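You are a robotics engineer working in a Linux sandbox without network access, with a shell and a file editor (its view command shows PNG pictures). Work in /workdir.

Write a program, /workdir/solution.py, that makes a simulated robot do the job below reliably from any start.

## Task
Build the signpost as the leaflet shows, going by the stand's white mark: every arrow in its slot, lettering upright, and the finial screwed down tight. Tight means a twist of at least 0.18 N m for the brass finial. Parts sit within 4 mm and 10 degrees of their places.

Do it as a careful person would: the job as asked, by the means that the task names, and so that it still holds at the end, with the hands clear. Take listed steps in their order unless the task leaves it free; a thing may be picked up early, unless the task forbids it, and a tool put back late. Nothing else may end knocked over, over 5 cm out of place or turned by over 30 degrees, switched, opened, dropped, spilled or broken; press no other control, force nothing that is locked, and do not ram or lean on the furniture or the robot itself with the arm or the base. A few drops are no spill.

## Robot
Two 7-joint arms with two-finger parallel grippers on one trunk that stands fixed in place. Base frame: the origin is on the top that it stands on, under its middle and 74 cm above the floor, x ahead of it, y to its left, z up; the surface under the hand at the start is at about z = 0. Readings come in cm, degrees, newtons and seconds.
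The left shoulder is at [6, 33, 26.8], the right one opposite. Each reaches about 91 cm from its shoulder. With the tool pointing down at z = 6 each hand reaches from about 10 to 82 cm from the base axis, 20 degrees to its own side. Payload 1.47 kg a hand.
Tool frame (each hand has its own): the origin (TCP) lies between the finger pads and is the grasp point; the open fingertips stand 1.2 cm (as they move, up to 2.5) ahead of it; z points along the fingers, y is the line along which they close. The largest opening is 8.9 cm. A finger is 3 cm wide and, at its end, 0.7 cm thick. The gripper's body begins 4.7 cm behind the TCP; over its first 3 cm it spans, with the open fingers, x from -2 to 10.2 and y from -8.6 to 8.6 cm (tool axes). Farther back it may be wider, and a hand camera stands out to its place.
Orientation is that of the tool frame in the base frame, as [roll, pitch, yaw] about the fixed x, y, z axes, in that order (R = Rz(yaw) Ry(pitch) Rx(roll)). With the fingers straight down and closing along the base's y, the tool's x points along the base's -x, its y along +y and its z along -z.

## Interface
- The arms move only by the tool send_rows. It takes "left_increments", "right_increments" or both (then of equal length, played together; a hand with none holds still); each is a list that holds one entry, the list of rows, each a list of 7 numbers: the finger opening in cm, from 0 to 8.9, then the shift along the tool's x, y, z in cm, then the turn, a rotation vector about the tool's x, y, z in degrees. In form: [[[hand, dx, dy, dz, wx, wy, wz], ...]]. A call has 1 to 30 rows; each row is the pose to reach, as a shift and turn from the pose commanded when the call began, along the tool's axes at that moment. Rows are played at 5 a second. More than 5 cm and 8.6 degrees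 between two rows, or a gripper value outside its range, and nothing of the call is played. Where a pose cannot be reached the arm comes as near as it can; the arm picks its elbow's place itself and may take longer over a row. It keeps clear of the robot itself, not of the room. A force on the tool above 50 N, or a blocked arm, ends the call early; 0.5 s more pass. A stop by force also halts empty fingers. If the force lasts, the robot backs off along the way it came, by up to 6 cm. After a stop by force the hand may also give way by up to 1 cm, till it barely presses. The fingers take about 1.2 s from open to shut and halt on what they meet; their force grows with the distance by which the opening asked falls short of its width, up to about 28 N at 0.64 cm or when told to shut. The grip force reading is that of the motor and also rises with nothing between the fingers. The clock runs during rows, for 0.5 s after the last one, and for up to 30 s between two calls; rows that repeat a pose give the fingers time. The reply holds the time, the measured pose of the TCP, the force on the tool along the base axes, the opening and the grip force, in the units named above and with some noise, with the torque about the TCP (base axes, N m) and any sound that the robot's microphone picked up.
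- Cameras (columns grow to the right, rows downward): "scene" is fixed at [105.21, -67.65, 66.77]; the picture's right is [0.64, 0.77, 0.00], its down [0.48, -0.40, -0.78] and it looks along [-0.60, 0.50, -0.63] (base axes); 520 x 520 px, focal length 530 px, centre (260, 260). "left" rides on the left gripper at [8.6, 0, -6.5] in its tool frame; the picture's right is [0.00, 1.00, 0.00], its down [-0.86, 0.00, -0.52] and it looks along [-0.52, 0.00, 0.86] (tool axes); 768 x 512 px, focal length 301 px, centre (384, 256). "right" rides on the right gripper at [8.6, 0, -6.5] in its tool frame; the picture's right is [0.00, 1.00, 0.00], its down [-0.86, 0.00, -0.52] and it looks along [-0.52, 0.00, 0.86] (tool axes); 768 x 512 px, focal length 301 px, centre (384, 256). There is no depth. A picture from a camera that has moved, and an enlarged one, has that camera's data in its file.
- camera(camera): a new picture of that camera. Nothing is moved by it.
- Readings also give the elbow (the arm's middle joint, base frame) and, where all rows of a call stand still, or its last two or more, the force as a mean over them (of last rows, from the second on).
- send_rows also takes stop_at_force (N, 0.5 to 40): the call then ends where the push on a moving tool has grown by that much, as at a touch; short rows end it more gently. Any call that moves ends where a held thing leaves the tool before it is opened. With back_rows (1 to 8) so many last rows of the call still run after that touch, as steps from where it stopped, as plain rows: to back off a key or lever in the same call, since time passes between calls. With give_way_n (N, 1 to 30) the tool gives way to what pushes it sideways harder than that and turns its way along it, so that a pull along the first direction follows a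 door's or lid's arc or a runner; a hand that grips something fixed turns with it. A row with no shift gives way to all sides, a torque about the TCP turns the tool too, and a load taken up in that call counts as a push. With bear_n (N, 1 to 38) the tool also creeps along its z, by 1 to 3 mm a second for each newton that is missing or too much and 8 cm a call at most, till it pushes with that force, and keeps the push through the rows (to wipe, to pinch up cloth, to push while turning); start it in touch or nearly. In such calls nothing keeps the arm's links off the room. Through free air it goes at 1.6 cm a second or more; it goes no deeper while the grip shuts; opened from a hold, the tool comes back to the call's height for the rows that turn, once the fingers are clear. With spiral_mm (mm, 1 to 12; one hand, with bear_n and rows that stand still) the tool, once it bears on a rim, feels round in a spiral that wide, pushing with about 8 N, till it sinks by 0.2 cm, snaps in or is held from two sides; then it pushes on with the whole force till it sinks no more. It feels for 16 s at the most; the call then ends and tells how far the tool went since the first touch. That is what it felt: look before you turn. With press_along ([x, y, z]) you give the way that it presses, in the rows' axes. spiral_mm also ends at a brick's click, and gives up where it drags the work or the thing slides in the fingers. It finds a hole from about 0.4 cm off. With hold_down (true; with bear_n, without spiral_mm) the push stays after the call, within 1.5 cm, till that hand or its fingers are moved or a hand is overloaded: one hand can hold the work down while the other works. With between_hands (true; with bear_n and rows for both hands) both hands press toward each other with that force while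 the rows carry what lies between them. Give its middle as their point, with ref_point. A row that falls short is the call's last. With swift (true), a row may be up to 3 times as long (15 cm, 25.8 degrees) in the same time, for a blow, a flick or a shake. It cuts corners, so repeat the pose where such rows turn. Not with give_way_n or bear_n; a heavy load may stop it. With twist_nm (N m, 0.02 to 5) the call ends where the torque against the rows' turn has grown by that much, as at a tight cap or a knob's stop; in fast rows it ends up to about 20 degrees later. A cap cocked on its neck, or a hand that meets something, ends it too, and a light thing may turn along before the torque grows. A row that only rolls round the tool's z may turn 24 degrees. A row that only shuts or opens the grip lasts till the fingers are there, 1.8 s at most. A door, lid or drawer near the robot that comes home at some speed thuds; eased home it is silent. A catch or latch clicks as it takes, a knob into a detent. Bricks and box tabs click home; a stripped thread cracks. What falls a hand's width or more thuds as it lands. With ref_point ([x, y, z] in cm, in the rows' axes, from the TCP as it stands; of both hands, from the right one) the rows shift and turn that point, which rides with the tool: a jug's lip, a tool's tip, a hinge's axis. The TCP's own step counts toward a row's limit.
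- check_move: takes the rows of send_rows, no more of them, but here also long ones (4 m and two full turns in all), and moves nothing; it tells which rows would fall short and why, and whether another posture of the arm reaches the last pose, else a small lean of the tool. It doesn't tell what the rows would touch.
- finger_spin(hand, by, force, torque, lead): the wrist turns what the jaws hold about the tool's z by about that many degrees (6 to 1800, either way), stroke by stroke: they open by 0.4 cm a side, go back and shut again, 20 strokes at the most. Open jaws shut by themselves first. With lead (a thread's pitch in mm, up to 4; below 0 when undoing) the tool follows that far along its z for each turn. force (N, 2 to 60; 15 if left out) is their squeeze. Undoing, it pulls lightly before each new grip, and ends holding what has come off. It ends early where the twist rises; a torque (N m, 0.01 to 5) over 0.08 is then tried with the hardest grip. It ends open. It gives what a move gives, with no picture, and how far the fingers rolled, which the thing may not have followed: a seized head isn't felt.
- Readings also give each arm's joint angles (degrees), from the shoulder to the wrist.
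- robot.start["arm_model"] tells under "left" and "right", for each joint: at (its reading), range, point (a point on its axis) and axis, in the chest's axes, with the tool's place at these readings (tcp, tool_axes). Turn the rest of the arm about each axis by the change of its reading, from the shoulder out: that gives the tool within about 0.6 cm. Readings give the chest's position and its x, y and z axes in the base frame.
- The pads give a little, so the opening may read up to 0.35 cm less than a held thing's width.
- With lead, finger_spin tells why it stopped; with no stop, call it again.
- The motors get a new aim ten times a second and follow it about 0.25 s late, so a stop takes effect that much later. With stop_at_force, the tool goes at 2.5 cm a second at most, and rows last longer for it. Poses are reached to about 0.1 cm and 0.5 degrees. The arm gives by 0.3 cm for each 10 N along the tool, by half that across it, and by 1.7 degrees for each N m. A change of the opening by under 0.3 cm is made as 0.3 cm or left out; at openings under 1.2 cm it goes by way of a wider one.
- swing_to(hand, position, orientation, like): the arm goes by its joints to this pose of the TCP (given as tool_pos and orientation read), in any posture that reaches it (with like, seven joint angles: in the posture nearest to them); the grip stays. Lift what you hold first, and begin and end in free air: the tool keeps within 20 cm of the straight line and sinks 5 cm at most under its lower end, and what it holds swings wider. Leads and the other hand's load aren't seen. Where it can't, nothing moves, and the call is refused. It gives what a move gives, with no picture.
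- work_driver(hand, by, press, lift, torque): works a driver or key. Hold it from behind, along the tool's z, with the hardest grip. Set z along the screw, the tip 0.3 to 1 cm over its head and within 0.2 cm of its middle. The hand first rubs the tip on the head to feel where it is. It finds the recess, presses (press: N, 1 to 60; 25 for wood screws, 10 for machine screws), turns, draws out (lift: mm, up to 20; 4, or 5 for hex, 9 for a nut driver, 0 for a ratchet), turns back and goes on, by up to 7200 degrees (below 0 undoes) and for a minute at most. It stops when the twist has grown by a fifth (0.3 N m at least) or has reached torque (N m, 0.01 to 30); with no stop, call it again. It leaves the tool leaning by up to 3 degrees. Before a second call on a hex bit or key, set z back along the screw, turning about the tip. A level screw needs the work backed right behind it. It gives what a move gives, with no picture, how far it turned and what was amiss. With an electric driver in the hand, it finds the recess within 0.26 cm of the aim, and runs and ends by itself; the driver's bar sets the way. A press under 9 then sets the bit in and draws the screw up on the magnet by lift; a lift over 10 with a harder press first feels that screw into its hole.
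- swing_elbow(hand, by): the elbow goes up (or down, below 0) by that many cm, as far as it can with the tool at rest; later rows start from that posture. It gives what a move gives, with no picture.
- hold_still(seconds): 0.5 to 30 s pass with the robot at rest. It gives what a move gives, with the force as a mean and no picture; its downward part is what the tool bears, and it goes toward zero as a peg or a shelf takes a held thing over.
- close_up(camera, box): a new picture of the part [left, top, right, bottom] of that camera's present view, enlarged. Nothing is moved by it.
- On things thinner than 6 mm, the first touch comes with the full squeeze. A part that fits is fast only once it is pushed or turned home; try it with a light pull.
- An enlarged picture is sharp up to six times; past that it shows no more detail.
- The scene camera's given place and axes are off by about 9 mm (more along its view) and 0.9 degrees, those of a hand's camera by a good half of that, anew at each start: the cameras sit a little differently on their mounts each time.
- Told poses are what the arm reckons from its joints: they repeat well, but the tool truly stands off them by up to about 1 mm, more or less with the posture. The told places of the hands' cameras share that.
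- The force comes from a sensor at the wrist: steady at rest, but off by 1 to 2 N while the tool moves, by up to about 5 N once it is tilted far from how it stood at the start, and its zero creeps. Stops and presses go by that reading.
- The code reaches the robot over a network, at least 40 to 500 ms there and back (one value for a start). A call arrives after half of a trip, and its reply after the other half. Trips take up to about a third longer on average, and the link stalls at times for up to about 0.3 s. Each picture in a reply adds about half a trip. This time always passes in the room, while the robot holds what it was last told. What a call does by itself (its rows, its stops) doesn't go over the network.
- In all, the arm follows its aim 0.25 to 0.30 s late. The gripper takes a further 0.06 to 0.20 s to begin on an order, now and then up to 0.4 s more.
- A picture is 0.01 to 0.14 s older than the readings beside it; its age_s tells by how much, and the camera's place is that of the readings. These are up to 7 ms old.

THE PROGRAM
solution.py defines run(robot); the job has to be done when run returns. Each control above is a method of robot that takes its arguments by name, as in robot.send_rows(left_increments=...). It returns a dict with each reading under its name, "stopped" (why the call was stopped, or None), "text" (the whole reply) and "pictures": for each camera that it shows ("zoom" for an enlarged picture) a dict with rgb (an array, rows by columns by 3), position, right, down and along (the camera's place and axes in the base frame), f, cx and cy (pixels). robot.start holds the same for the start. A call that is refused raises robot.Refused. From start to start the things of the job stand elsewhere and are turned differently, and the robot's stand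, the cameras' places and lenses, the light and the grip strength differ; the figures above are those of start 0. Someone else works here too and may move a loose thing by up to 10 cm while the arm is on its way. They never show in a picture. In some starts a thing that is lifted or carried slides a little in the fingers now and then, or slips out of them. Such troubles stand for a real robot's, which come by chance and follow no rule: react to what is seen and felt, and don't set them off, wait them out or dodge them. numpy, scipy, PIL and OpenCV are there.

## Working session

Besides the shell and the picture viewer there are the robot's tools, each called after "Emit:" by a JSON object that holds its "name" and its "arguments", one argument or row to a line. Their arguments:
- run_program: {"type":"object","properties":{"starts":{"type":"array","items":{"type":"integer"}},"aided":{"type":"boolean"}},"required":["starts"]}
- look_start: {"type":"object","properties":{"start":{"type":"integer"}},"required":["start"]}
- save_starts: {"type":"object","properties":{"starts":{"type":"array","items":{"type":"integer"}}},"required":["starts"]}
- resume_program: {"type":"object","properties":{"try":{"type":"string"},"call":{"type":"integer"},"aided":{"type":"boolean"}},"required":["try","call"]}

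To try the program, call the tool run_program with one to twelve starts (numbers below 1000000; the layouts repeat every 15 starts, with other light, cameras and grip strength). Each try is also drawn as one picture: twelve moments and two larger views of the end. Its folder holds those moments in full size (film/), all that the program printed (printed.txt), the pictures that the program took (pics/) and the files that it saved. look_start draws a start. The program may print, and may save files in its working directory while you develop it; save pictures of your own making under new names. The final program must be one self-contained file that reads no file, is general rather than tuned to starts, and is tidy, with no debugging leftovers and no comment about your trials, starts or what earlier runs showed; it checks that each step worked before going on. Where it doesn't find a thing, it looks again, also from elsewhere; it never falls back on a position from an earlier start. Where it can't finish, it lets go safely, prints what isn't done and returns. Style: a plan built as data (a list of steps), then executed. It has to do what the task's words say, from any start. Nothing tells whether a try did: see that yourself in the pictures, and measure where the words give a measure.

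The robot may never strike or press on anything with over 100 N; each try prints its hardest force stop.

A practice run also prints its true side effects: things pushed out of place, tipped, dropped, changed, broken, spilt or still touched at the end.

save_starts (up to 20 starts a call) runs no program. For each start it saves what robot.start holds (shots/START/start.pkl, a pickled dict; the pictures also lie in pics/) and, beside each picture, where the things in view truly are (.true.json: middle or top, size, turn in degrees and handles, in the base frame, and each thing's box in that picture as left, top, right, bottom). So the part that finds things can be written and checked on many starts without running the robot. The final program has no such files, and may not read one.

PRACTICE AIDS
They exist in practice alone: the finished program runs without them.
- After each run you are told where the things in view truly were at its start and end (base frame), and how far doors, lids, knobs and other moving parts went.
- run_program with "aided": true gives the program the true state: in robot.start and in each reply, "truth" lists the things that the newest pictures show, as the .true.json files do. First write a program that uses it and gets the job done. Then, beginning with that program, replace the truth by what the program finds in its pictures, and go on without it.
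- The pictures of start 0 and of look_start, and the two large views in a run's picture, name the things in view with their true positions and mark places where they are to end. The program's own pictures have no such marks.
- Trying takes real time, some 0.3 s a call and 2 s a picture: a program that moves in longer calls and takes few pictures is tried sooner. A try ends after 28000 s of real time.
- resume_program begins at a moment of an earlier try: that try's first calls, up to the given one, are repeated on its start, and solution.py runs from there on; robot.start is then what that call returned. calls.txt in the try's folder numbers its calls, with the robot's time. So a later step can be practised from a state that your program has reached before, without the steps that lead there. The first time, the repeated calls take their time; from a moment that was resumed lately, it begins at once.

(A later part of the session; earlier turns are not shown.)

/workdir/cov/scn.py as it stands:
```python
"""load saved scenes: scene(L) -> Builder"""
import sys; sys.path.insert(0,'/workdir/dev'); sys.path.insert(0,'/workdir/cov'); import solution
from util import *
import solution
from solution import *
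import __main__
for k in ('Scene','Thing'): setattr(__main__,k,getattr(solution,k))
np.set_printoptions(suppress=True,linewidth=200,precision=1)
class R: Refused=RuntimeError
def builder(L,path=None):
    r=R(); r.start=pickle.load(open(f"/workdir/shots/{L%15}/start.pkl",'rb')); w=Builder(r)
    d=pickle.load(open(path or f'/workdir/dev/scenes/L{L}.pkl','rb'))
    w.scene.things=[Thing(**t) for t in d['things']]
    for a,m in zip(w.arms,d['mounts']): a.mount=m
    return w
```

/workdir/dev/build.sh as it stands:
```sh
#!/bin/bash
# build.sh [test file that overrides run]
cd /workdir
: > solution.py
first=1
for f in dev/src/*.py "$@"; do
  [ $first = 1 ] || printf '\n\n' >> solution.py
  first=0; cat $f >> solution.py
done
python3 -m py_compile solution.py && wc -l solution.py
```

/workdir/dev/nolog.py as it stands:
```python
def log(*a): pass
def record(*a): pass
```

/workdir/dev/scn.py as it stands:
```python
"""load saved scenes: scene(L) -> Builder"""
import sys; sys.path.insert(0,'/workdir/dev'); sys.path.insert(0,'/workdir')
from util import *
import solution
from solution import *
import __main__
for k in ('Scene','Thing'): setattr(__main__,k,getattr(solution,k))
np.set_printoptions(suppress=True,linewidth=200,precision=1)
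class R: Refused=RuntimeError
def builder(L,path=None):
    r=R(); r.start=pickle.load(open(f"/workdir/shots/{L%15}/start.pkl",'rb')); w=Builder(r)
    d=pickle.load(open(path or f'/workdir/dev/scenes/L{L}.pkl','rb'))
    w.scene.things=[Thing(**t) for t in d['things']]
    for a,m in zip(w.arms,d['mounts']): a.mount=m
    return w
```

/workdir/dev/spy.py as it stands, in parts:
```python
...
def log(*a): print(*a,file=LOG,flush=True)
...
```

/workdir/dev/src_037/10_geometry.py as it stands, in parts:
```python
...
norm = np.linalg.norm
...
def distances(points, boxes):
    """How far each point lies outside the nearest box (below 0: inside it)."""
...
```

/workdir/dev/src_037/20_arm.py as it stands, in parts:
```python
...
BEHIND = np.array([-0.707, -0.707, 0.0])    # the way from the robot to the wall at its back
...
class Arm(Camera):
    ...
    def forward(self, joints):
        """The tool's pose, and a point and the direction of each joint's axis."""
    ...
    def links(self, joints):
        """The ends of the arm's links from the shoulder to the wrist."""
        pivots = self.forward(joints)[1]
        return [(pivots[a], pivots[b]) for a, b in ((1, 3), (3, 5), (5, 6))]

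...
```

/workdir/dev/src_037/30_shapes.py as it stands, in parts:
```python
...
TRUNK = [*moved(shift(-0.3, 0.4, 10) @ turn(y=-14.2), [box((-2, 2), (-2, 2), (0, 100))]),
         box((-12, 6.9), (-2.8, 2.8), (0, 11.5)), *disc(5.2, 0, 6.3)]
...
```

```bash
cd /workdir && n=$(grep -n "^left finial 0.03" runs/038_start206/log.txt | head -1 | cut -d: -f1); sed -n "$((n-9)),$((n))p" runs/038_start206/log.txt | cut -c1-330; grep -c "arm was blocked" runs/0[23]*/log.txt runs/03[237]*/printed.txt | grep -v ":0"; python3 - <<'EOF'
import re,glob,numpy as np
np.set_printoptions(suppress=True,linewidth=200,precision=0)
R=[]
for f in glob.glob('/workdir/runs/03*/log.txt'):
    for l in open(f):
        m=re.match(r"(\d+) swing_to (\w+) \{'position': (\[.*?\]), 'orientation': (\[.*?\]), 'like': (\[.*?\])\}(.*)",l)
        if m: R.append((f.split('/')[-2],int(m[1]),m[2],eval(m[3]),eval(m[5]),'REFUSED' in m[6]))
for h in ('right','left'):
    J=np.array([r[4] for r in R if r[2]==h]); print(h,len(J)); print(np.percentile(J,[0,.2,1,50,99,99.8,100],axis=0))
print('refused',sum(r[5] for r in R))
for r in R:
    if r[4][1]<-55 or r[4][5]>132: print(r)
EOF
```

```text
hold finial 1 0.78 81 [-0.01  0.02 -0.02  0.05  0.02 -0.12] loose 0.83 [-0.09  0.02 -0.05  0.04  2.05 -0.11] far 0.83
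791 swing_to right {'position': [24.6, 12.4, 31.8], 'orientation': [-179.8, -37.4, 179.6], 'like': [52.4, 18.6, 0.4, 82.0, 29.6, 102.3, -126.4]} -> [24.61, 12.49, 31.81] [-179.8, -37.2, 179.8] F [-0.8, -0.3, 0.0] T [0.08, -0.21, -0.04] o 2.69 26.0 
792 check right ok
793 pic right None None
794 send_rows right {'stop_at_force': 7, 'rows': 6, 'last': [0.0, -11.14, 0.06, 14.56, 0.0, -0.0, -0.0]} -> [24.59, 12.42, 13.42] [-179.8, -37.3, 179.8] F [-0.7, -0.3, -0.1] T [0.09, -0.18, -0.03] o 2.69 26.0 
795 send_rows right {'stop_at_force': 7, 'rows': 2, 'last': [0.0, -3.04, 0.02, 3.97, 0.0, -0.0, -0.0]} -> [24.6, 12.45, 10.79] [-179.8, -37.4, 179.7] F [-1.1, -0.5, 0.9] T [0.09, -0.22, -0.05] o 0.0 13.5 stopped in row 2 (right hand): the held thing left the tool; the commanded pose is now the measured one
796 send_rows right {'rows': 3, 'last': [3.54, 0.0, -0.0, 0.0, -0.0, -0.0, 0.0]} -> [24.58, 12.44, 10.82] [-179.8, -37.3, 179.8] F [-0.8, -0.5, 1.0] T [0.1, -0.2, -0.06] o 3.49 0.1 
797 send_rows right {'stop_at_force': 7, 'rows': 1, 'last': [3.54, 1.62, -0.01, -2.12, -0.0, -0.0, 0.0]} -> [24.61, 12.45, 13.49] [-179.9, -37.3, 179.8] F [-0.9, -0.3, 0.7] T [0.07, -0.18, -0.04] o 3.49 0.1 
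798 pic right None None
left finial 0.03 83 [ 5.82 -0.11 -0.71 -2.47 -0.01  0.11]
runs/021_start10/log.txt:10
runs/021_start13/log.txt:13
runs/031_start52/log.txt:1
runs/038_start212/log.txt:2
right 4315
[[-105.  -75.  -70.   27. -162.  -94. -166.]
 [ -98.  -75.  -56.   27.  -61.   40. -166.]
 [ -68.  -69.  -25.   34.  -39.   47. -162.]
 [  41.   -0.    0.   92.    0.   92.    2.]
 [ 103.   46.   27.  141.   43.  142.  166.]
 [ 105.   52.   45.  151.   49.  158.  166.]
 [ 105.   56.   78.  155.   78.  158.  166.]]
left 135
[[ -98.  -47.   -3.   29.  -52.   63. -157.]
 [ -98.  -47.   -2.   30.  -47.   64. -157.]
 [ -98.  -45.   -1.   36.  -33.   66. -157.]
 [  49.   -1.    0.   92.    0.   92.  -38.]
 [  85.   36.   12.  139.   27.  113.  145.]
 [  87.   40.   15.  140.   33.  119.  149.]
 [  87.   40.   15.  140.   35.  121.  149.]]
refused 496
('031_start52', 16, 'right', [13.7, -6.0, 40.6], [102.9, -57.5, -9.4, 137.0, -23.7, 80.5, 52.5], False)
('031_start52', 142, 'right', [35.3, -14.0, 31.7], [-10.0, -61.4, 38.8, 148.2, 29.2, 57.7, 8.4], False)
('031_start52', 396, 'right', [46.3, -35.2, 35.8], [-4.2, 27.7, 0.0, 61.4, 1.7, 135.8, 2.4], False)
('031_start52', 408, 'right', [34.0, -14.1, 31.6], [103.7, -67.2, -29.2, 154.7, -71.4, 89.1, 89.4], False)
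('031_start52', 649, 'right', [23.7, 2.9, 31.1], [49.4, 36.1, -0.5, 67.7, 27.6, 139.1, -151.2], False)
('038_start210', 16, 'right', [13.7, -6.0, 40.6], [102.8, -57.4, -9.4, 137.0, -23.7, 80.5, 52.5], False)
('038_start216', 16, 'right', [13.7, -6.0, 40.6], [102.9, -57.4, -9.4, 137.0, -23.7, 80.5, 52.5], False)
('038_start216', 46, 'right', [13.1, -17.8, 39.9], [-24.5, -71.4, 4.1, 139.1, 41.3, 129.1, 124.0], False)
('038_start214', 16, 'right', [13.7, -6.0, 40.6], [102.8, -57.4, -9.4, 137.0, -23.7, 80.5, 52.5], False)
('038_start214', 46, 'right', [17.9, -29.1, 41.0], [-30.8, -60.0, -5.3, 132.7, 26.0, 122.5, 68.5], False)
('034_start116', 16, 'right', [13.7, -6.0, 40.6], [102.8, -57.4, -9.4, 137.0, -23.7, 80.5, 52.5], False)
('034_start116', 58, 'right', [10.2, -4.7, 41.0], [105.0, -59.5, -4.5, 140.6, -25.3, 75.2, -136.7], False)
('034_start116', 128, 'right', [13.7, -6.0, 40.6], [102.8, -57.4, -9.4, 137.0, -23.7, 80.5, 52.5], False)
('034_start116', 253, 'right', [13.7, -6.0, 40.6], [102.8, -57.4, -9.4, 137.0, -23.7, 80.5, 52.5], False)
('034_start116', 286, 'right', [13.7, -6.0, 40.6], [102.8, -57.4, -9.4, 137.0, -23.7, 80.5, 52.5], False)
('034_start116', 315, 'right', [13.7, -6.0, 40.6], [102.8, -57.4, -9.4, 137.0, -23.7, 80.5, 52.5], False)
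('034_start116', 344, 'right', [13.7, -6.0, 40.6], [102.8, -57.4, -9.4, 137.0, -23.7, 80.5, 52.5], False)
('034_start116', 373, 'right', [13.7, -6.0, 40.6], [102.8, -57.4, -9.4, 137.0, -23.7, 80.5, 52.5], False)
('034_start116', 402, 'right', [13.7, -6.0, 40.6], [102.8, -57.4, -9.4, 137.0, -23.7, 80.5, 52.5], False)
('034_start116', 431, 'right', [13.7, -6.0, 40.6], [102.8, -57.4, -9.4, 137.0, -23.7, 80.5, 52.5], False)
('034_start118', 16, 'right', [13.7, -6.0, 40.6], [102.8, -57.4, -9.4, 137.0, -23.7, 80.5, 52.5], False)
('034_start118', 38, 'right', [29.8, -47.2, 41.0], [-45.5, -58.1, -2.4, 139.8, 21.2, 76.6, 131.9], False)
('036_start160', 617, 'right', [13.7, -6.0, 40.6], [102.9, -57.4, -9.4, 136.9, -23.7, 80.5, 52.5], False)
('036_start160', 710, 'right', [13.7, -6.0, 40.6], [102.9, -57.4, -9.4, 136.9, -23.7, 80.5, 52.5], False)
('030_start41', 16, 'right', [13.7, -6.0, 40.6], [102.8, -57.4, -9.4, 137.0, -23.7, 80.5, 52.5], False)
('030_start41', 54, 'right', [10.2, -5.1, 41.0], [105.0, -60.2, -4.4, 140.8, -25.2, 75.7, -136.8], False)
('030_start41', 218, 'right', [13.7, -6.0, 40.6], [102.8, -57.4, -9.4, 137.0, -23.7, 80.5, 52.5], False)
('030_start41', 388, 'right', [13.7, -6.0, 40.6], [102.8, -57.4, -9.4, 137.0, -23.7, 80.5, 52.5], False)
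('030_start41', 408, 'right', [13.7, -6.0, 40.6], [102.8, -57.4, -9.4, 137.0, -23.7, 80.5, 52.5], False)
('030_start41', 428, 'right', [13.7, -6.0, 40.6], [102.8, -57.4, -9.4, 137.0, -23.7, 80.5, 52.5], False)
('030_start42', 16, 'right', [13.7, -6.0, 40.6], [102.8, -57.4, -9.4, 136.9, -23.7, 80.5, 52.5], False)
('030_start42', 136, 'right', [51.8, -9.4, 32.3], [22.3, 48.7, 7.3, 28.7, 1.7, 132.3, -166.0], False)
('030_start42', 607, 'right', [13.7, -6.0, 40.6], [102.8, -57.4, -9.4, 136.9, -23.7, 80.5, 52.5], False)
('030_start42', 652, 'right', [13.7, -6.0, 40.6], [102.8, -57.4, -9.4, 136.9, -23.7, 80.5, 52.5], False)
('034_start114', 16, 'right', [13.7, -6.0, 40.6], [102.8, -57.4, -9.4, 136.9, -23.7, 80.5, 52.5], False)
('034_start114', 51, 'right', [9.5, -22.7, 38.0], [-97.5, -75.3, 0.7, 139.2, 7.0, 158.1, 90.6], True)
('034_start114', 53, 'right', [9.5, -22.7, 38.0], [-97.5, -75.3, 0.7, 139.2, 7.0, 158.1, 90.6], True)
('034_start114', 54, 'right', [7.7, -32.0, 41.4], [-68.0, -59.1, 0.4, 127.5, 5.3, 144.0, 73.5], False)
('034_start114', 55, 'right', [9.5, -22.7, 38.0], [-97.5, -75.3, 0.7, 139.2, 7.0, 158.1, 90.6], True)
('034_start114', 57, 'right', [9.5, -22.7, 38.0], [-97.5, -75.3, 0.7, 139.2, 7.0, 158.1, 90.6], True)
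('034_start114', 59, 'right', [9.5, -22.7, 38.0], [-97.5, -75.3, 0.7, 139.2, 7.0, 158.1, 90.6], True)
('034_start114', 60, 'right', [7.8, -31.7, 41.3], [-62.4, -59.0, 0.9, 127.5, 5.4, 144.0, 73.3], False)
('034_start114', 61, 'right', [9.5, -22.7, 38.0], [-97.5, -75.3, 0.7, 139.2, 7.0, 158.1, 90.6], True)
('034_start114', 70, 'right', [15.4, -12.7, 38.1], [-15.9, -68.6, 18.4, 135.4, 43.0, 118.2, 130.7], False)
('034_start114', 687, 'right', [25.5, 13.0, 31.2], [46.7, 54.1, 2.6, 40.5, 46.8, 137.5, -125.7], False)
('030_start44', 16, 'right', [13.7, -6.0, 40.6], [102.8, -57.4, -9.4, 137.0, -23.7, 80.5, 52.5], False)
('030_start44', 50, 'right', [23.9, -17.2, 41.0], [-13.4, -57.9, 8.2, 134.6, 39.7, 104.8, 90.7], False)
('030_start44', 276, 'right', [13.7, -6.0, 40.6], [102.8, -57.4, -9.4, 137.0, -23.7, 80.5, 52.5], False)
('030_start44', 663, 'right', [13.7, -6.0, 40.6], [102.8, -57.4, -9.4, 137.0, -23.7, 80.5, 52.5], False)
('030_start44', 696, 'right', [13.7, -6.0, 40.6], [102.8, -57.4, -9.4, 137.0, -23.7, 80.5, 52.5], False)
('030_start44', 713, 'right', [13.7, -6.0, 40.6], [102.8, -57.4, -9.4, 137.0, -23.7, 80.5, 52.5], False)
('030_start44', 730, 'right', [13.7, -6.0, 40.6], [102.8, -57.4, -9.4, 137.0, -23.7, 80.5, 52.5], False)
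('030_start44', 747, 'right', [13.7, -6.0, 40.6], [102.8, -57.4, -9.4, 137.0, -23.7, 80.5, 52.5], False)
('030_start44', 764, 'right', [13.7, -6.0, 40.6], [102.8, -57.4, -9.4, 137.0, -23.7, 80.5, 52.5], False)
('030_start44', 781, 'right', [13.7, -6.0, 40.6], [102.8, -57.4, -9.4, 137.0, -23.7, 80.5, 52.5], False)
('030_start44', 798, 'right', [13.7, -6.0, 40.6], [102.8, -57.4, -9.4, 137.0, -23.7, 80.5, 52.5], False)
('035_start116', 16, 'right', [13.7, -6.0, 40.6], [102.8, -57.4, -9.4, 137.0, -23.7, 80.5, 52.5], False)
('035_start116', 58, 'right', [10.2, -4.7, 41.0], [105.0, -59.5, -4.5, 140.6, -25.3, 75.2, -136.7], False)
('035_start116', 230, 'right', [13.7, -6.0, 40.6], [102.8, -57.4, -9.4, 137.0, -23.7, 80.5, 52.5], False)
('035_start116', 284, 'right', [15.8, -27.6, 44.2], [-84.5, -70.3, -8.4, 132.1, 36.6, 143.7, 152.5], False)
('035_start116', 646, 'right', [15.3, -20.7, 57.5], [105.0, -55.5, 3.1, 103.6, -33.0, 119.5, -122.8], True)
('035_start116', 648, 'right', [15.3, -20.7, 57.5], [105.0, -55.5, 3.1, 103.6, -33.0, 119.5, -122.8], True)
('035_start116', 650, 'right', [15.3, -20.7, 57.5], [105.0, -55.5, 3.1, 103.6, -33.0, 119.5, -122.8], False)
('035_start116', 666, 'right', [13.7, -6.0, 40.6], [102.8, -57.4, -9.4, 137.0, -23.7, 80.5, 52.5], False)
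('035_start116', 715, 'right', [15.2, -20.7, 57.4], [105.0, -55.6, 3.2, 103.7, -32.9, 119.6, -122.7], True)
('035_start116', 717, 'right', [15.2, -20.7, 57.4], [105.0, -55.6, 3.2, 103.7, -32.9, 119.6, -122.7], True)
('035_start116', 719, 'right', [15.2, -20.7, 57.4], [105.0, -55.6, 3.2, 103.7, -32.9, 119.6, -122.7], False)
('035_start116', 859, 'right', [40.5, -13.3, 57.4], [-93.5, -35.3, 57.4, 53.1, 50.6, 132.8, 149.2], False)
('038_start212', 16, 'right', [13.7, -6.0, 40.6], [102.8, -57.4, -9.3, 137.0, -23.7, 80.5, 52.5], False)
('038_start212', 54, 'right', [4.9, -23.9, 39.9], [-105.0, -72.0, -3.9, 132.7, -9.1, 154.9, 44.0], False)
('038_start212', 180, 'right', [36.6, -17.9, 31.8], [-10.0, -57.6, 24.6, 151.5, 37.5, 58.8, -36.0], False)
('038_start212', 320, 'right', [15.5, -27.5, 49.6], [-72.8, -66.7, -7.9, 119.2, 37.9, 140.0, 138.1], False)
('038_start212', 336, 'right', [13.7, -6.0, 40.6], [102.8, -57.4, -9.3, 137.0, -23.7, 80.5, 52.5], False)
('038_start212', 380, 'right', [15.5, -27.5, 49.6], [-71.8, -66.8, -7.9, 119.3, 37.9, 139.5, 138.9], False)
('038_start212', 396, 'right', [13.7, -6.0, 40.6], [102.8, -57.4, -9.3, 137.0, -23.7, 80.5, 52.5], False)
('038_start212', 429, 'right', [23.8, -14.6, 37.3], [-16.0, -68.1, 17.1, 141.5, 42.8, 98.8, -74.6], False)
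('038_start212', 435, 'right', [12.9, -36.0, 35.0], [-21.3, -68.8, 0.2, 140.0, -0.8, 119.3, 68.7], False)
('038_start212', 437, 'right', [12.7, -36.3, 35.0], [-32.2, -69.0, -0.4, 140.1, 1.8, 119.3, -61.9], False)
('038_start212', 440, 'right', [2.9, -23.6, 34.1], [105.0, -58.5, 1.1, 138.9, 0.9, 117.4, -103.6], False)
('038_start212', 449, 'right', [13.9, -5.0, 39.8], [101.4, -60.8, -25.9, 138.5, -4.0, 73.1, 143.0], False)
('038_start212', 473, 'right', [10.3, -3.4, 39.3], [101.1, -58.6, -21.0, 140.8, -0.6, 69.0, 145.6], False)
('038_start212', 556, 'right', [13.7, -6.0, 40.6], [102.8, -57.4, -9.3, 137.0, -23.7, 80.5, 52.5], False)
('038_start212', 577, 'right', [23.9, -3.0, 33.9], [43.4, 30.2, 1.8, 76.9, 25.3, 144.5, -154.0], False)
('038_start212', 820, 'right', [27.0, 11.9, 31.1], [45.1, 55.7, 2.5, 37.6, 46.3, 139.7, -125.8], False)
('031_start53', 16, 'right', [13.7, -6.0, 40.6], [102.8, -57.4, -9.3, 137.0, -23.6, 80.5, 52.5], False)
('031_start53', 34, 'right', [29.0, -45.0, 41.0], [-42.4, -62.7, -2.3, 141.6, 19.7, 78.0, 136.0], False)
('031_start53', 45, 'right', [15.5, -16.7, 35.0], [105.2, -71.7, -14.7, 143.0, -22.8, 100.6, 153.7], False)
('031_start53', 55, 'right', [9.4, -22.7, 37.9], [-97.6, -75.4, 0.7, 139.3, 6.7, 158.2, 90.2], True)
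('031_start53', 57, 'right', [9.4, -22.7, 37.9], [-97.6, -75.4, 0.7, 139.3, 6.7, 158.2, 90.2], True)
('031_start53', 58, 'right', [9.8, -34.2, 43.5], [-58.7, -51.4, 0.9, 121.2, 6.3, 142.5, 82.6], False)
('031_start53', 59, 'right', [9.4, -22.7, 37.9], [-97.6, -75.4, 0.7, 139.3, 6.7, 158.2, 90.2], True)
('031_start53', 61, 'right', [9.4, -22.7, 37.9], [-97.6, -75.4, 0.7, 139.3, 6.7, 158.2, 90.2], True)
('031_start53', 63, 'right', [9.4, -22.7, 37.9], [-97.6, -75.4, 0.7, 139.3, 6.7, 158.2, 90.2], True)
('031_start53', 64, 'right', [7.9, -31.9, 41.4], [-69.0, -59.0, 1.2, 127.3, 5.2, 144.1, 86.2], False)
('031_start53', 65, 'right', [9.4, -22.7, 37.9], [-97.6, -75.4, 0.7, 139.3, 6.7, 158.2, 90.2], True)
('031_start53', 382, 'right', [13.7, -6.0, 40.6], [102.8, -57.4, -9.3, 137.0, -23.6, 80.5, 52.5], False)
('031_start54', 16, 'right', [13.7, -6.0, 40.6], [102.8, -57.4, -9.4, 137.0, -23.7, 80.5, 52.5], False)
('031_start54', 46, 'right', [9.3, -22.9, 38.0], [-97.3, -75.1, 0.5, 139.2, 6.8, 157.9, 90.6], True)
('031_start54', 48, 'right', [9.3, -22.9, 38.0], [-97.3, -75.1, 0.5, 139.2, 6.8, 157.9, 90.6], True)
('031_start54', 49, 'right', [8.3, -34.9, 41.6], [-69.9, -54.4, 1.2, 125.5, 3.3, 140.7, 49.7], False)
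('031_start54', 50, 'right', [9.3, -22.9, 38.0], [-97.3, -75.1, 0.5, 139.2, 6.8, 157.9, 90.6], True)
('031_start54', 52, 'right', [9.3, -22.9, 38.0], [-97.3, -75.1, 0.5, 139.2, 6.8, 157.9, 90.6], True)
('031_start54', 54, 'right', [9.3, -22.9, 38.0], [-97.3, -75.1, 0.5, 139.2, 6.8, 157.9, 90.6], True)
('031_start54', 55, 'right', [7.8, -32.1, 41.3], [-68.4, -58.9, 0.7, 127.4, 5.2, 143.9, 70.1], False)
('031_start54', 56, 'right', [9.3, -22.9, 38.0], [-97.3, -75.1, 0.5, 139.2, 6.8, 157.9, 90.6], True)
('031_start54', 65, 'right', [15.2, -12.9, 38.1], [-16.4, -69.1, 18.1, 135.4, 42.9, 119.0, 130.3], False)
('031_start54', 598, 'right', [14.0, 0.3, 57.5], [96.7, 4.1, 2.8, 55.5, -36.0, 135.9, -73.3], False)
('031_start54', 644, 'right', [25.6, 13.1, 31.2], [46.7, 54.8, 2.6, 39.4, 47.1, 137.9, -125.3], False)
('031_start59', 16, 'right', [13.7, -6.0, 40.6], [102.8, -57.4, -9.4, 136.9, -23.7, 80.5, 52.5], False)
('031_start59', 50, 'right', [8.7, -8.9, 38.8], [105.0, -59.9, -4.5, 138.9, -17.1, 86.1, -138.8], False)
('031_start59', 461, 'right', [25.2, -31.4, 54.1], [-19.1, -58.1, -3.2, 114.4, 22.0, 101.8, 137.5], False)
('031_start59', 604, 'right', [13.7, -6.0, 40.6], [102.8, -57.4, -9.4, 136.9, -23.7, 80.5, 52.5], False)
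('030_start40', 16, 'right', [13.7, -6.0, 40.6], [102.8, -57.4, -9.4, 137.0, -23.7, 80.5, 52.5], False)
('030_start40', 55, 'right', [20.1, -21.3, 41.0], [-19.0, -63.5, 2.4, 135.7, 35.6, 114.0, 85.0], False)
('030_start40', 84, 'right', [13.7, -6.0, 40.6], [102.8, -57.4, -9.4, 137.0, -23.7, 80.5, 52.5], False)
('030_start40', 310, 'right', [17.8, -26.1, 50.6], [-21.0, -74.2, -0.6, 122.3, 25.1, 109.0, 141.8], False)
('030_start40', 324, 'right', [13.7, -6.0, 40.6], [102.8, -57.4, -9.4, 137.0, -23.7, 80.5, 52.5], False)
('030_start40', 692, 'right', [13.7, -6.0, 40.6], [102.8, -57.4, -9.4, 137.0, -23.7, 80.5, 52.5], False)
('031_start46', 16, 'right', [13.7, -6.0, 40.6], [102.8, -57.4, -9.3, 136.9, -23.6, 80.5, 52.5], False)
('031_start46', 46, 'right', [17.7, -21.9, 37.9], [-57.6, -75.1, 1.8, 145.4, 42.8, 134.8, 149.2], False)
('031_start46', 81, 'right', [13.7, -6.0, 40.6], [102.8, -57.4, -9.3, 136.9, -23.6, 80.5, 52.5], False)
('031_start51', 16, 'right', [13.7, -6.0, 40.6], [102.8, -57.4, -9.4, 137.0, -23.7, 80.5, 52.5], False)
('031_start51', 46, 'right', [13.1, -17.9, 39.9], [-24.6, -71.2, 4.0, 139.1, 41.2, 129.1, 123.8], False)
< truncated lines 155-162 >
..., -6.0, 40.6], [102.8, -57.4, -9.4, 137.0, -23.7, 80.5, 52.5], False)
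('034_start122', 704, 'right', [13.7, -6.0, 40.6], [102.8, -57.4, -9.4, 137.0, -23.7, 80.5, 52.5], False)
('034_start122', 815, 'right', [26.9, 11.6, 31.2], [45.0, 53.8, 2.6, 40.9, 45.6, 138.8, -127.1], False)
('038_start208', 16, 'right', [13.7, -6.0, 40.6], [102.8, -57.4, -9.3, 137.0, -23.7, 80.5, 52.5], False)
('038_start208', 38, 'right', [29.8, -47.2, 41.0], [-45.5, -58.2, -2.4, 139.8, 21.3, 76.6, 131.9], False)
('038_start208', 590, 'right', [13.7, -6.0, 40.6], [102.8, -57.4, -9.3, 137.0, -23.7, 80.5, 52.5], False)
('038_start206', 16, 'right', [13.7, -6.0, 40.6], [102.9, -57.4, -9.4, 137.0, -23.7, 80.5, 52.5], False)
('038_start206', 54, 'right', [10.2, -5.0, 41.0], [105.0, -60.0, -4.3, 140.7, -25.2, 75.6, -136.7], False)
('038_start206', 215, 'right', [13.7, -6.0, 40.6], [102.9, -57.4, -9.4, 137.0, -23.7, 80.5, 52.5], False)
('038_start206', 227, 'right', [14.6, -14.2, 36.2], [-21.9, -71.5, 9.4, 148.0, 49.6, 123.7, 152.8], False)
('038_start206', 461, 'right', [15.2, -20.9, 54.2], [105.1, -60.7, 2.9, 112.0, -32.0, 116.8, -120.9], False)
('038_start206', 478, 'right', [13.7, -6.0, 40.6], [102.9, -57.4, -9.4, 137.0, -23.7, 80.5, 52.5], False)
('038_start206', 511, 'right', [13.7, -6.0, 40.6], [102.9, -57.4, -9.4, 137.0, -23.7, 80.5, 52.5], False)
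('038_start206', 605, 'right', [15.2, -20.9, 54.2], [105.1, -60.7, 2.9, 112.0, -32.0, 116.8, -121.0], False)
('038_start206', 742, 'right', [13.7, -6.0, 40.6], [102.9, -57.4, -9.4, 137.0, -23.7, 80.5, 52.5], False)
('038_start206', 812, 'right', [13.7, -6.0, 40.6], [102.9, -57.4, -9.4, 137.0, -23.7, 80.5, 52.5], False)
('038_start206', 822, 'right', [20.4, 7.8, 31.6], [79.5, 45.5, -12.0, 43.9, -2.8, 144.3, 166.0], False)
('038_start206', 859, 'right', [40.5, -13.4, 57.6], [-95.2, -35.7, 56.7, 52.1, 52.3, 133.9, 148.7], False)
('038_start206', 873, 'right', [13.7, -6.0, 40.6], [102.9, -57.4, -9.4, 137.0, -23.7, 80.5, 52.5], False)
('034_start140', 16, 'right', [13.7, -6.0, 40.6], [102.8, -57.4, -9.3, 137.0, -23.7, 80.5, 52.5], False)
('034_start140', 34, 'right', [29.8, -47.3, 41.0], [-45.6, -58.1, -2.4, 139.8, 21.3, 76.6, 131.8], False)
('034_start140', 46, 'right', [8.9, -8.6, 38.8], [104.9, -59.5, -5.0, 138.8, -17.3, 85.7, -139.1], False)
('034_start140', 64, 'right', [23.8, -14.6, 37.3], [-16.0, -68.2, 17.1, 141.5, 42.8, 98.9, -74.6], False)
('034_start140', 192, 'right', [49.6, -10.3, 32.2], [32.8, 50.7, -5.2, 27.0, -5.5, 139.2, 164.8], True)
('034_start140', 194, 'right', [49.6, -10.3, 32.2], [32.8, 50.7, -5.2, 27.0, -5.5, 139.2, 164.8], False)
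('034_start140', 615, 'right', [13.7, -6.0, 40.6], [102.8, -57.4, -9.3, 137.0, -23.7, 80.5, 52.5], False)
('034_start140', 696, 'right', [13.7, -6.0, 40.6], [102.8, -57.4, -9.3, 137.0, -23.7, 80.5, 52.5], False)
('035_start160', 16, 'right', [13.7, -6.0, 40.6], [102.9, -57.4, -9.4, 137.0, -23.7, 80.5, 52.5], False)
('035_start160', 46, 'right', [20.5, -16.1, 34.5], [-12.6, -63.1, 26.0, 135.5, 29.2, 106.1, 67.3], False)
('035_start160', 60, 'right', [20.1, -21.1, 41.0], [-18.4, -63.6, 2.4, 135.9, 35.6, 113.7, 85.5], False)
('035_start160', 84, 'right', [23.8, -14.6, 37.3], [-16.0, -68.2, 17.1, 141.5, 42.8, 98.8, -74.6], False)
('035_start160', 88, 'right', [20.0, -21.2, 41.0], [-18.5, -63.7, 2.4, 135.9, 35.6, 113.8, 85.3], False)
('035_start160', 103, 'right', [13.3, -4.4, 39.3], [101.1, -59.8, -25.2, 139.5, -3.2, 71.3, 143.0], False)
('035_start160', 120, 'right', [20.1, -21.1, 41.0], [-18.4, -63.7, 2.4, 135.9, 35.6, 113.7, 85.4], False)
('035_start160', 146, 'right', [10.3, -3.2, 39.3], [100.9, -58.1, -20.9, 140.7, -0.2, 68.7, 145.3], False)
('035_start160', 308, 'right', [13.7, -6.0, 40.6], [102.9, -57.4, -9.4, 137.0, -23.7, 80.5, 52.5], False)
('035_start160', 551, 'right', [13.7, -6.0, 40.6], [102.9, -57.4, -9.4, 137.0, -23.7, 80.5, 52.5], False)
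('035_start160', 584, 'right', [13.7, -6.0, 40.6], [102.9, -57.4, -9.4, 137.0, -23.7, 80.5, 52.5], False)
('035_start160', 617, 'right', [13.7, -6.0, 40.6], [102.9, -57.4, -9.4, 137.0, -23.7, 80.5, 52.5], False)
('035_start160', 650, 'right', [13.7, -6.0, 40.6], [102.9, -57.4, -9.4, 137.0, -23.7, 80.5, 52.5], False)
('035_start160', 683, 'right', [13.7, -6.0, 40.6], [102.9, -57.4, -9.4, 137.0, -23.7, 80.5, 52.5], False)
('035_start160', 716, 'right', [13.7, -6.0, 40.6], [102.9, -57.4, -9.4, 137.0, -23.7, 80.5, 52.5], False)
('035_start160', 749, 'right', [13.7, -6.0, 40.6], [102.9, -57.4, -9.4, 137.0, -23.7, 80.5, 52.5], False)
('035_start160', 782, 'right', [13.7, -6.0, 40.6], [102.9, -57.4, -9.4, 137.0, -23.7, 80.5, 52.5], False)
('035_start160', 815, 'right', [13.7, -6.0, 40.6], [102.9, -57.4, -9.4, 137.0, -23.7, 80.5, 52.5], False)
('035_start160', 836, 'right', [13.7, -6.0, 40.6], [102.9, -57.4, -9.4, 137.0, -23.7, 80.5, 52.5], False)
('035_start160', 865, 'right', [13.7, -6.0, 40.6], [102.9, -57.4, -9.4, 137.0, -23.7, 80.5, 52.5], False)
('035_start160', 898, 'right', [13.7, -6.0, 40.6], [102.9, -57.4, -9.4, 137.0, -23.7, 80.5, 52.5], False)
('035_start160', 931, 'right', [13.7, -6.0, 40.6], [102.9, -57.4, -9.4, 137.0, -23.7, 80.5, 52.5], False)
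('035_start160', 964, 'right', [13.7, -6.0, 40.6], [102.9, -57.4, -9.4, 137.0, -23.7, 80.5, 52.5], False)
('035_start160', 997, 'right', [13.7, -6.0, 40.6], [102.9, -57.4, -9.4, 137.0, -23.7, 80.5, 52.5], False)
('035_start160', 1030, 'right', [13.7, -6.0, 40.6], [102.9, -57.4, -9.4, 137.0, -23.7, 80.5, 52.5], False)
('035_start160', 1063, 'right', [13.7, -6.0, 40.6], [102.9, -57.4, -9.4, 137.0, -23.7, 80.5, 52.5], False)
('035_start160', 1084, 'right', [13.7, -6.0, 40.6], [102.9, -57.4, -9.4, 137.0, -23.7, 80.5, 52.5], False)
('035_start160', 1113, 'right', [13.7, -6.0, 40.6], [102.9, -57.4, -9.4, 137.0, -23.7, 80.5, 52.5], False)
('035_start160', 1128, 'right', [23.8, -14.6, 37.3], [-16.0, -68.2, 17.1, 141.5, 42.8, 98.8, -74.6], False)
('035_start160', 1140, 'right', [26.7, -37.1, 34.4], [-14.7, -56.6, -0.7, 140.9, 3.5, 91.7, 135.1], False)
('035_start160', 1148, 'right', [12.7, -5.6, 39.3], [102.9, -63.5, -25.1, 140.7, -5.2, 73.1, 145.9], False)
('035_start160', 1182, 'right', [10.2, -3.1, 39.3], [100.9, -58.0, -20.7, 140.7, -0.0, 68.5, 145.4], False)
('035_start160', 1190, 'right', [13.9, -5.1, 39.3], [101.7, -61.3, -26.3, 139.4, -4.6, 72.6, 143.3], False)
('035_start160', 1204, 'right', [13.7, -6.0, 40.6], [102.9, -57.4, -9.4, 137.0, -23.7, 80.5, 52.5], False)
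('035_start160', 1239, 'right', [23.8, -14.6, 37.3], [-16.0, -68.2, 17.1, 141.5, 42.8, 98.8, -74.6], False)
('035_start160', 1266, 'right', [10.1, -3.1, 39.3], [100.8, -57.8, -20.6, 140.7, 0.1, 68.4, 145.3], False)
('035_start160', 1274, 'right', [12.6, -5.4, 39.3], [102.7, -63.0, -24.8, 140.6, -4.9, 72.7, 145.8], False)
('035_start160', 1287, 'right', [17.8, 9.6, 54.1], [92.5, 24.3, 1.2, 34.3, -37.9, 133.5, -80.1], False)
('035_start160', 1303, 'right', [13.7, -6.0, 40.6], [102.9, -57.4, -9.4, 137.0, -23.7, 80.5, 52.5], False)
('035_start160', 1318, 'right', [23.8, -14.6, 37.3], [-16.0, -68.2, 17.1, 141.5, 42.8, 98.8, -74.6], False)
('035_start160', 1324, 'right', [13.9, -35.1, 34.7], [-19.0, -67.9, 1.2, 140.5, 0.8, 118.0, 71.9], False)
('035_start160', 1326, 'right', [12.7, -31.9, 35.0], [-19.5, -75.3, 6.4, 140.8, 5.1, 120.0, -15.9], False)
('035_start160', 1330, 'right', [3.9, -22.7, 33.8], [104.9, -57.6, -0.7, 139.1, -1.0, 116.2, -105.0], False)
('035_start160', 1354, 'right', [10.3, -3.3, 39.3], [101.0, -58.2, -20.9, 140.7, -0.3, 68.7, 145.4], False)
('035_start160', 1371, 'right', [12.9, -5.7, 39.3], [102.9, -63.7, -25.3, 140.6, -5.5, 73.3, 145.8], False)
('035_start160', 1389, 'right', [13.7, -6.0, 40.6], [102.9, -57.4, -9.4, 137.0, -23.7, 80.5, 52.5], False)
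('035_start160', 1413, 'right', [23.8, -14.6, 37.3], [-16.0, -68.2, 17.1, 141.5, 42.8, 98.8, -74.6], False)
('035_start160', 1448, 'right', [10.4, -3.4, 39.3], [101.1, -58.5, -21.2, 140.7, -0.6, 69.0, 145.4], False)
('035_start160', 1456, 'right', [12.7, -5.5, 39.3], [102.7, -63.2, -25.0, 140.6, -5.0, 72.9, 145.7], False)
('034_start112', 16, 'right', [13.7, -6.0, 40.6], [102.9, -57.4, -9.4, 136.9, -23.7, 80.5, 52.5], False)
('034_start112', 86, 'right', [13.7, -6.0, 40.6], [102.9, -57.4, -9.4, 136.9, -23.7, 80.5, 52.5], False)
('034_start112', 163, 'right', [13.7, -6.0, 40.6], [102.9, -57.4, -9.4, 136.9, -23.7, 80.5, 52.5], False)
('034_start112', 215, 'right', [35.4, -14.1, 32.2], [-10.1, -61.2, 38.0, 147.5, 28.6, 58.3, 7.8], False)
('034_start112', 757, 'right', [13.7, -6.0, 40.6], [102.9, -57.4, -9.4, 136.9, -23.7, 80.5, 52.5], False)
('034_start112', 801, 'right', [23.6, 2.4, 31.2], [48.8, 35.1, 0.1, 69.3, 27.1, 138.7, -151.2], False)
('034_start112', 840, 'right', [13.7, -6.0, 40.6], [102.9, -57.4, -9.4, 136.9, -23.7, 80.5, 52.5], False)
('034_start112', 861, 'right', [23.8, 2.6, 31.2], [48.8, 35.7, -0.1, 68.2, 27.5, 139.1, -151.5], False)
('034_start112', 900, 'right', [13.7, -6.0, 40.6], [102.9, -57.4, -9.4, 136.9, -23.7, 80.5, 52.5], False)
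('034_start112', 921, 'right', [23.6, 2.4, 31.2], [48.8, 35.1, 0.2, 69.2, 27.0, 138.7, -151.0], False)
('030_start43', 16, 'right', [13.7, -6.0, 40.6], [102.8, -57.4, -9.4, 137.0, -23.7, 80.5, 52.5], False)
('030_start43', 38, 'right', [29.8, -47.2, 41.0], [-45.5, -58.1, -2.4, 139.8, 21.2, 76.5, 131.9], False)
('030_start43', 46, 'right', [23.8, -17.3, 41.0], [-13.7, -58.1, 8.2, 134.6, 39.8, 105.2, 90.5], False)
('030_start43', 79, 'right', [13.7, -6.0, 40.6], [102.8, -57.4, -9.4, 137.0, -23.7, 80.5, 52.5], False)
('030_start39', 16, 'right', [13.7, -6.0, 40.6], [102.9, -57.4, -9.4, 136.9, -23.7, 80.5, 52.5], False)
('030_start39', 47, 'right', [9.5, -22.8, 38.0], [-97.2, -75.2, 0.7, 139.2, 7.4, 157.9, 91.1], True)
('030_start39', 49, 'right', [9.5, -22.8, 38.0], [-97.2, -75.2, 0.7, 139.2, 7.4, 157.9, 91.1], True)
('030_start39', 50, 'right', [8.0, -32.0, 41.3], [-68.3, -58.9, 0.8, 127.5, 5.6, 143.8, 98.3], False)
('030_start39', 51, 'right', [9.5, -22.8, 38.0], [-97.2, -75.2, 0.7, 139.2, 7.4, 157.9, 91.1], True)
('030_start39', 53, 'right', [9.5, -22.8, 38.0], [-97.2, -75.2, 0.7, 139.2, 7.4, 157.9, 91.1], True)
('030_start39', 55, 'right', [9.5, -22.8, 38.0], [-97.2, -75.2, 0.7, 139.2, 7.4, 157.9, 91.1], True)
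('030_start39', 56, 'right', [7.9, -31.7, 41.3], [-62.8, -58.9, 1.2, 127.4, 5.6, 143.9, 98.2], False)
('030_start39', 57, 'right', [9.5, -22.8, 38.0], [-97.2, -75.2, 0.7, 139.2, 7.4, 157.9, 91.1], True)
('030_start39', 543, 'right', [13.7, -6.0, 40.6], [102.9, -57.4, -9.4, 136.9, -23.7, 80.5, 52.5], False)
('030_start39', 558, 'right', [23.8, -14.6, 37.3], [-16.0, -68.1, 17.1, 141.5, 42.7, 98.8, -74.6], False)
('030_start39', 583, 'right', [10.3, -3.3, 39.3], [101.1, -58.4, -21.0, 140.7, -0.5, 68.9, 145.5], False)
('030_start39', 696, 'right', [13.7, -6.0, 40.6], [102.9, -57.4, -9.4, 136.9, -23.7, 80.5, 52.5], False)
('030_start39', 719, 'right', [23.8, -14.6, 37.3], [-16.0, -68.1, 17.1, 141.5, 42.7, 98.8, -74.6], False)
('030_start39', 836, 'right', [10.9, -3.9, 39.3], [101.5, -59.6, -22.0, 140.8, -1.6, 69.8, 145.6], False)
('030_start39', 877, 'right', [13.7, -6.0, 40.6], [102.9, -57.4, -9.4, 136.9, -23.7, 80.5, 52.5], False)
('030_start39', 892, 'right', [23.8, -14.6, 37.3], [-16.0, -68.1, 17.1, 141.5, 42.7, 98.8, -74.6], False)
('030_start39', 999, 'right', [9.9, -2.9, 39.3], [100.7, -57.5, -20.2, 140.7, 0.4, 68.2, 145.4], False)
('030_start39', 1041, 'right', [13.7, -6.0, 40.6], [102.9, -57.4, -9.4, 136.9, -23.7, 80.5, 52.5], False)
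('030_start39', 1064, 'right', [23.8, -14.6, 37.3], [-16.0, -68.1, 17.1, 141.5, 42.7, 98.8, -74.6], False)
('030_start39', 1089, 'right', [10.2, -3.2, 39.3], [101.0, -58.2, -20.8, 140.7, -0.2, 68.7, 145.4], False)
('030_start39', 1122, 'right', [13.7, -6.0, 40.6], [102.9, -57.4, -9.4, 136.9, -23.7, 80.5, 52.5], False)
('030_start39', 1137, 'right', [23.8, -14.6, 37.3], [-16.0, -68.1, 17.1, 141.5, 42.7, 98.8, -74.6], False)
('030_start39', 1244, 'right', [9.7, -2.8, 39.3], [100.6, -57.2, -20.0, 140.7, 0.7, 68.0, 145.4], False)
('030_start39', 1277, 'right', [13.7, -6.0, 40.6], [102.9, -57.4, -9.4, 136.9, -23.7, 80.5, 52.5], False)
('030_start39', 1300, 'right', [23.8, -14.6, 37.3], [-16.0, -68.1, 17.1, 141.5, 42.7, 98.8, -74.6], False)
('030_start39', 1489, 'right', [9.8, -2.9, 39.3], [100.7, -57.4, -20.1, 140.7, 0.5, 68.1, 145.4], False)
('030_start39', 1513, 'right', [13.7, -6.0, 40.6], [102.9, -57.4, -9.4, 136.9, -23.7, 80.5, 52.5], False)
('030_start39', 1551, 'right', [23.8, -14.6, 37.3], [-16.0, -68.1, 17.1, 141.5, 42.7, 98.8, -74.6], False)
('030_start39', 1658, 'right', [10.4, -3.5, 39.3], [101.2, -58.7, -21.2, 140.8, -0.7, 69.1, 145.5], False)
('035_start154', 16, 'right', [13.7, -6.0, 40.6], [102.8, -57.4, -9.4, 137.0, -23.7, 80.5, 52.5], False)
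('035_start154', 46, 'right', [18.1, -28.9, 41.0], [-29.7, -60.0, -5.3, 132.8, 26.2, 121.8, 69.5], False)
('035_start154', 52, 'right', [23.7, -16.6, 41.0], [-13.4, -58.2, 9.0, 134.7, 40.6, 104.7, 91.3], False)
('035_start128', 16, 'right', [13.7, -6.0, 40.6], [102.8, -57.4, -9.3, 137.0, -23.6, 80.5, 52.5], False)
('035_start128', 34, 'right', [29.0, -44.8, 41.0], [-41.9, -63.0, -2.3, 141.7, 19.5, 78.0, 136.6], False)
('035_start128', 47, 'right', [8.5, -9.0, 38.7], [105.0, -60.1, -4.2, 139.0, -16.8, 86.3, -138.6], False)
('035_start144', 16, 'right', [13.7, -6.0, 40.6], [102.8, -57.4, -9.3, 137.0, -23.7, 80.5, 52.5], False)
('035_start144', 46, 'right', [9.5, -22.8, 38.0], [-97.4, -75.2, 0.7, 139.2, 7.1, 158.0, 90.8], True)
('035_start144', 48, 'right', [9.5, -22.8, 38.0], [-97.4, -75.2, 0.7, 139.2, 7.1, 158.0, 90.8], True)
('035_start144', 49, 'right', [8.7, -34.3, 39.7], [-71.7, -58.0, 2.0, 129.8, 4.5, 138.5, 33.6], False)
('035_start144', 50, 'right', [9.5, -22.8, 38.0], [-97.4, -75.2, 0.7, 139.2, 7.1, 158.0, 90.8], True)
('035_start144', 52, 'right', [9.5, -22.8, 38.0], [-97.4, -75.2, 0.7, 139.2, 7.1, 158.0, 90.8], True)
('035_start144', 54, 'right', [9.5, -22.8, 38.0], [-97.4, -75.2, 0.7, 139.2, 7.1, 158.0, 90.8], True)
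('035_start144', 55, 'right', [7.9, -32.0, 41.4], [-68.1, -58.9, 0.6, 127.4, 5.4, 144.0, 62.4], False)
('035_start144', 56, 'right', [9.5, -22.8, 38.0], [-97.4, -75.2, 0.7, 139.2, 7.1, 158.0, 90.8], True)
('035_start144', 65, 'right', [15.4, -12.7, 38.1], [-15.9, -68.7, 18.3, 135.4, 42.9, 118.3, 130.6], False)
('035_start144', 616, 'right', [25.6, 13.1, 31.2], [46.7, 54.7, 2.6, 39.4, 47.1, 137.9, -125.3], False)
('035_start142', 16, 'right', [13.7, -6.0, 40.6], [102.8, -57.4, -9.4, 136.9, -23.7, 80.5, 52.5], False)
('035_start142', 145, 'right', [35.2, -14.2, 32.3], [-10.3, -61.9, 37.5, 147.7, 29.8, 58.8, 7.0], False)
('035_start142', 400, 'right', [46.3, -35.4, 35.8], [-4.2, 27.8, 0.0, 61.3, 1.4, 135.9, 2.0], False)
('035_start142', 412, 'right', [33.8, -14.2, 31.6], [103.4, -66.4, -28.6, 154.6, -70.9, 89.3, 89.9], False)
('035_start142', 625, 'right', [23.6, 2.5, 31.1], [48.8, 35.2, 0.1, 69.1, 27.1, 138.7, -151.2], False)
```

```bash
cd /workdir && dev/build.sh dev/nolog.py >/dev/null && grep -B2 "arm was blocked" runs/031_start52/log.txt | cut -c1-300 | head -3; cd dev && cat > e_sw.py <<'EOF'
from scn import *
import re,glob,collections
w=builder(2); R=[]
for f in glob.glob('/workdir/runs/03*/log.txt'):
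    L=open(f).read().split('\n')
    for l,nx in zip(L,L[1:]):
        m=re.match(r"(\d+) swing_to (\w+) \{'position': (\[.*?\]), 'orientation': (\[.*?\]), 'like': (\[.*?\])\}(.*)",l)
        if m and m[2]=='right': R.append((tuple(np.round(np.array(eval(m[5]))[:6]/4).astype(int)*4),'REFUSED' in m[6],' pic ' in nx, np.array(eval(m[5]))))
C=collections.defaultdict(lambda:[0,0,0,None])
for k,ref,pic,j in R: c=C[k]; c[0]+=1; c[1]+=ref; c[2]+=pic; c[3]=j
a=w.right; out=[]
for k,c in C.items():
    T,p,_=a.forward(c[3]); bones=np.concatenate([np.linspace(*e,7) for e in a.links(c[3])])
    out.append((round(distances(bones,TRUNK).min(),1),round(norm((p[5]-p[1])[:2]),1),round(float(p[3]@BEHIND),1),c[:3],c[3].round().astype(int).tolist()))
print('by trunk gap'); [print(o) for o in sorted(out,key=lambda o:o[0])[:16]]
print('by wrist radius'); [print(o) for o in sorted(out,key=lambda o:o[1])[:14]]
print([o for o in out if o[3][0]>50 and o[4][1]<-50])
EOF
python3 e_sw.py | sed 's/np.float64//g'
```

```text
158 send_rows right {'stop_at_force': 3, 'rows': 20, 'last': [0.0, -1.0, -0.0, 1.73, 0.0, -0.0, -0.0]} -> [35.33, -13.94, 13.84] [179.6, -30.1, 2.3] F [0.0, -1.8, 0.2] T [0.17, 0.04, 0.08] o 1.2 22.4 stopped in row 14 (right hand): the force on the tool changed by as much as was asked; the commanded
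RIM [-0.04  0.01 -0.16  0.24  0.17 -0.01] [ 0.  -1.8  0.2]
159 send_rows right {'bear_n': 5, 'spiral_mm': 2.5, 'press_along': [-0.5, -0.0, 0.9], 'rows': 2, 'last': [0.0, 0.0, 0.0, 0.0, 0.0, -0.0, 0.0]} -> [35.29, -13.91, 10.9] [179.7, -31.3, 1.8] F [1.3, -1.4, 1.6] T [0.14, 0.08, 0.13] o 1.2 22.8 stopped in row 2 (right hand): the arm was blocked (arm near 
by trunk gap
((8.6), (2.8), 13.1, [1, 0, 1], [-58, -75, 2, 145, 43, 135, 149])
((8.6), (48.5), 10.6, [1, 0, 1], [93, 18, 12, 76, 5, 81, -166])
((8.9), (5.9), 9.2, [3, 0, 3], [-70, -67, -8, 120, 38, 138, 140])
((10.3), (41.3), 14.0, [2, 1, 0], [94, 5, 0, 115, -61, 94, 126])
((10.4), (5.3), 3.3, [1, 0, 1], [-84, -70, -8, 132, 37, 144, 152])
((10.8), (42.1), 14.9, [3, 0, 3], [98, 4, 0, 94, 2, 77, 158])
((10.9), (38.7), 15.9, [2, 1, 0], [93, -1, 1, 119, -62, 79, 117])
((10.9), (36.4), 18.1, [4, 0, 4], [95, -7, 0, 117, 24, 56, -13])
((11.1), (38.9), 16.6, [1, 0, 1], [96, -2, 0, 111, 25, 59, -118])
((11.3), (41.4), 15.2, [7, 0, 7], [98, 2, 0, 96, 2, 76, 157])
((11.4), (36.8), 17.0, [1, 0, 0], [91, -4, 2, 124, -76, 85, 119])
((11.6), (41.0), 15.4, [1, 0, 1], [97, 2, 0, 97, 2, 76, 157])
((11.7), (6.7), 10.3, [5, 0, 0], [-68, -59, 1, 127, 5, 144, 62])
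((11.7), (37.5), 16.5, [1, 0, 0], [91, -3, 1, 122, -69, 81, 119])
((11.9), (6.7), 12.2, [2, 0, 0], [-63, -59, 1, 127, 6, 144, 98])
((12.1), (37.7), 17.4, [2, 0, 2], [96, -5, 1, 101, -23, 79, -47])
by wrist radius
((15.4), (0.6), -2.3, [18, 18, 0], [-97, -75, 1, 139, 7, 158, 91])
((15.4), (0.6), -2.3, [12, 12, 0], [-97, -75, 1, 139, 7, 158, 91])
((30.9), (2.3), 30.8, [2, 0, 2], [105, -61, 3, 112, -32, 117, -121])
((31.3), (2.4), 30.0, [6, 4, 2], [105, -56, 3, 104, -33, 120, -123])
((18.9), (2.4), -3.4, [1, 0, 1], [-105, -72, -4, 133, -9, 155, 44])
((8.6), (2.8), 13.1, [1, 0, 1], [-58, -75, 2, 145, 43, 135, 149])
((24.7), (3.0), 29.0, [1, 0, 1], [-19, -58, -3, 114, 22, 102, 138])
((25.0), (3.2), 28.2, [6, 4, 2], [-19, -53, -3, 106, 23, 106, 138])
((23.4), (3.5), 26.5, [3, 2, 1], [-24, -52, -4, 105, 24, 107, 134])
((21.4), (3.6), 27.9, [2, 0, 2], [-25, -71, 4, 139, 41, 129, 124])
((23.3), (3.8), 30.2, [1, 0, 1], [-20, -75, 6, 141, 5, 120, -16])
((18.5), (4.4), 24.8, [1, 0, 1], [-32, -69, 0, 140, 2, 119, -62])
((24.1), (5.2), 30.1, [2, 0, 2], [-19, -68, 1, 140, 1, 118, 72])
((10.4), (5.3), 3.3, [1, 0, 1], [-84, -70, -8, 132, 37, 144, 152])
[((21.4), (11.6), 30.0, [115, 0, 115], [103, -57, -9, 137, -24, 80, 52])]
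```

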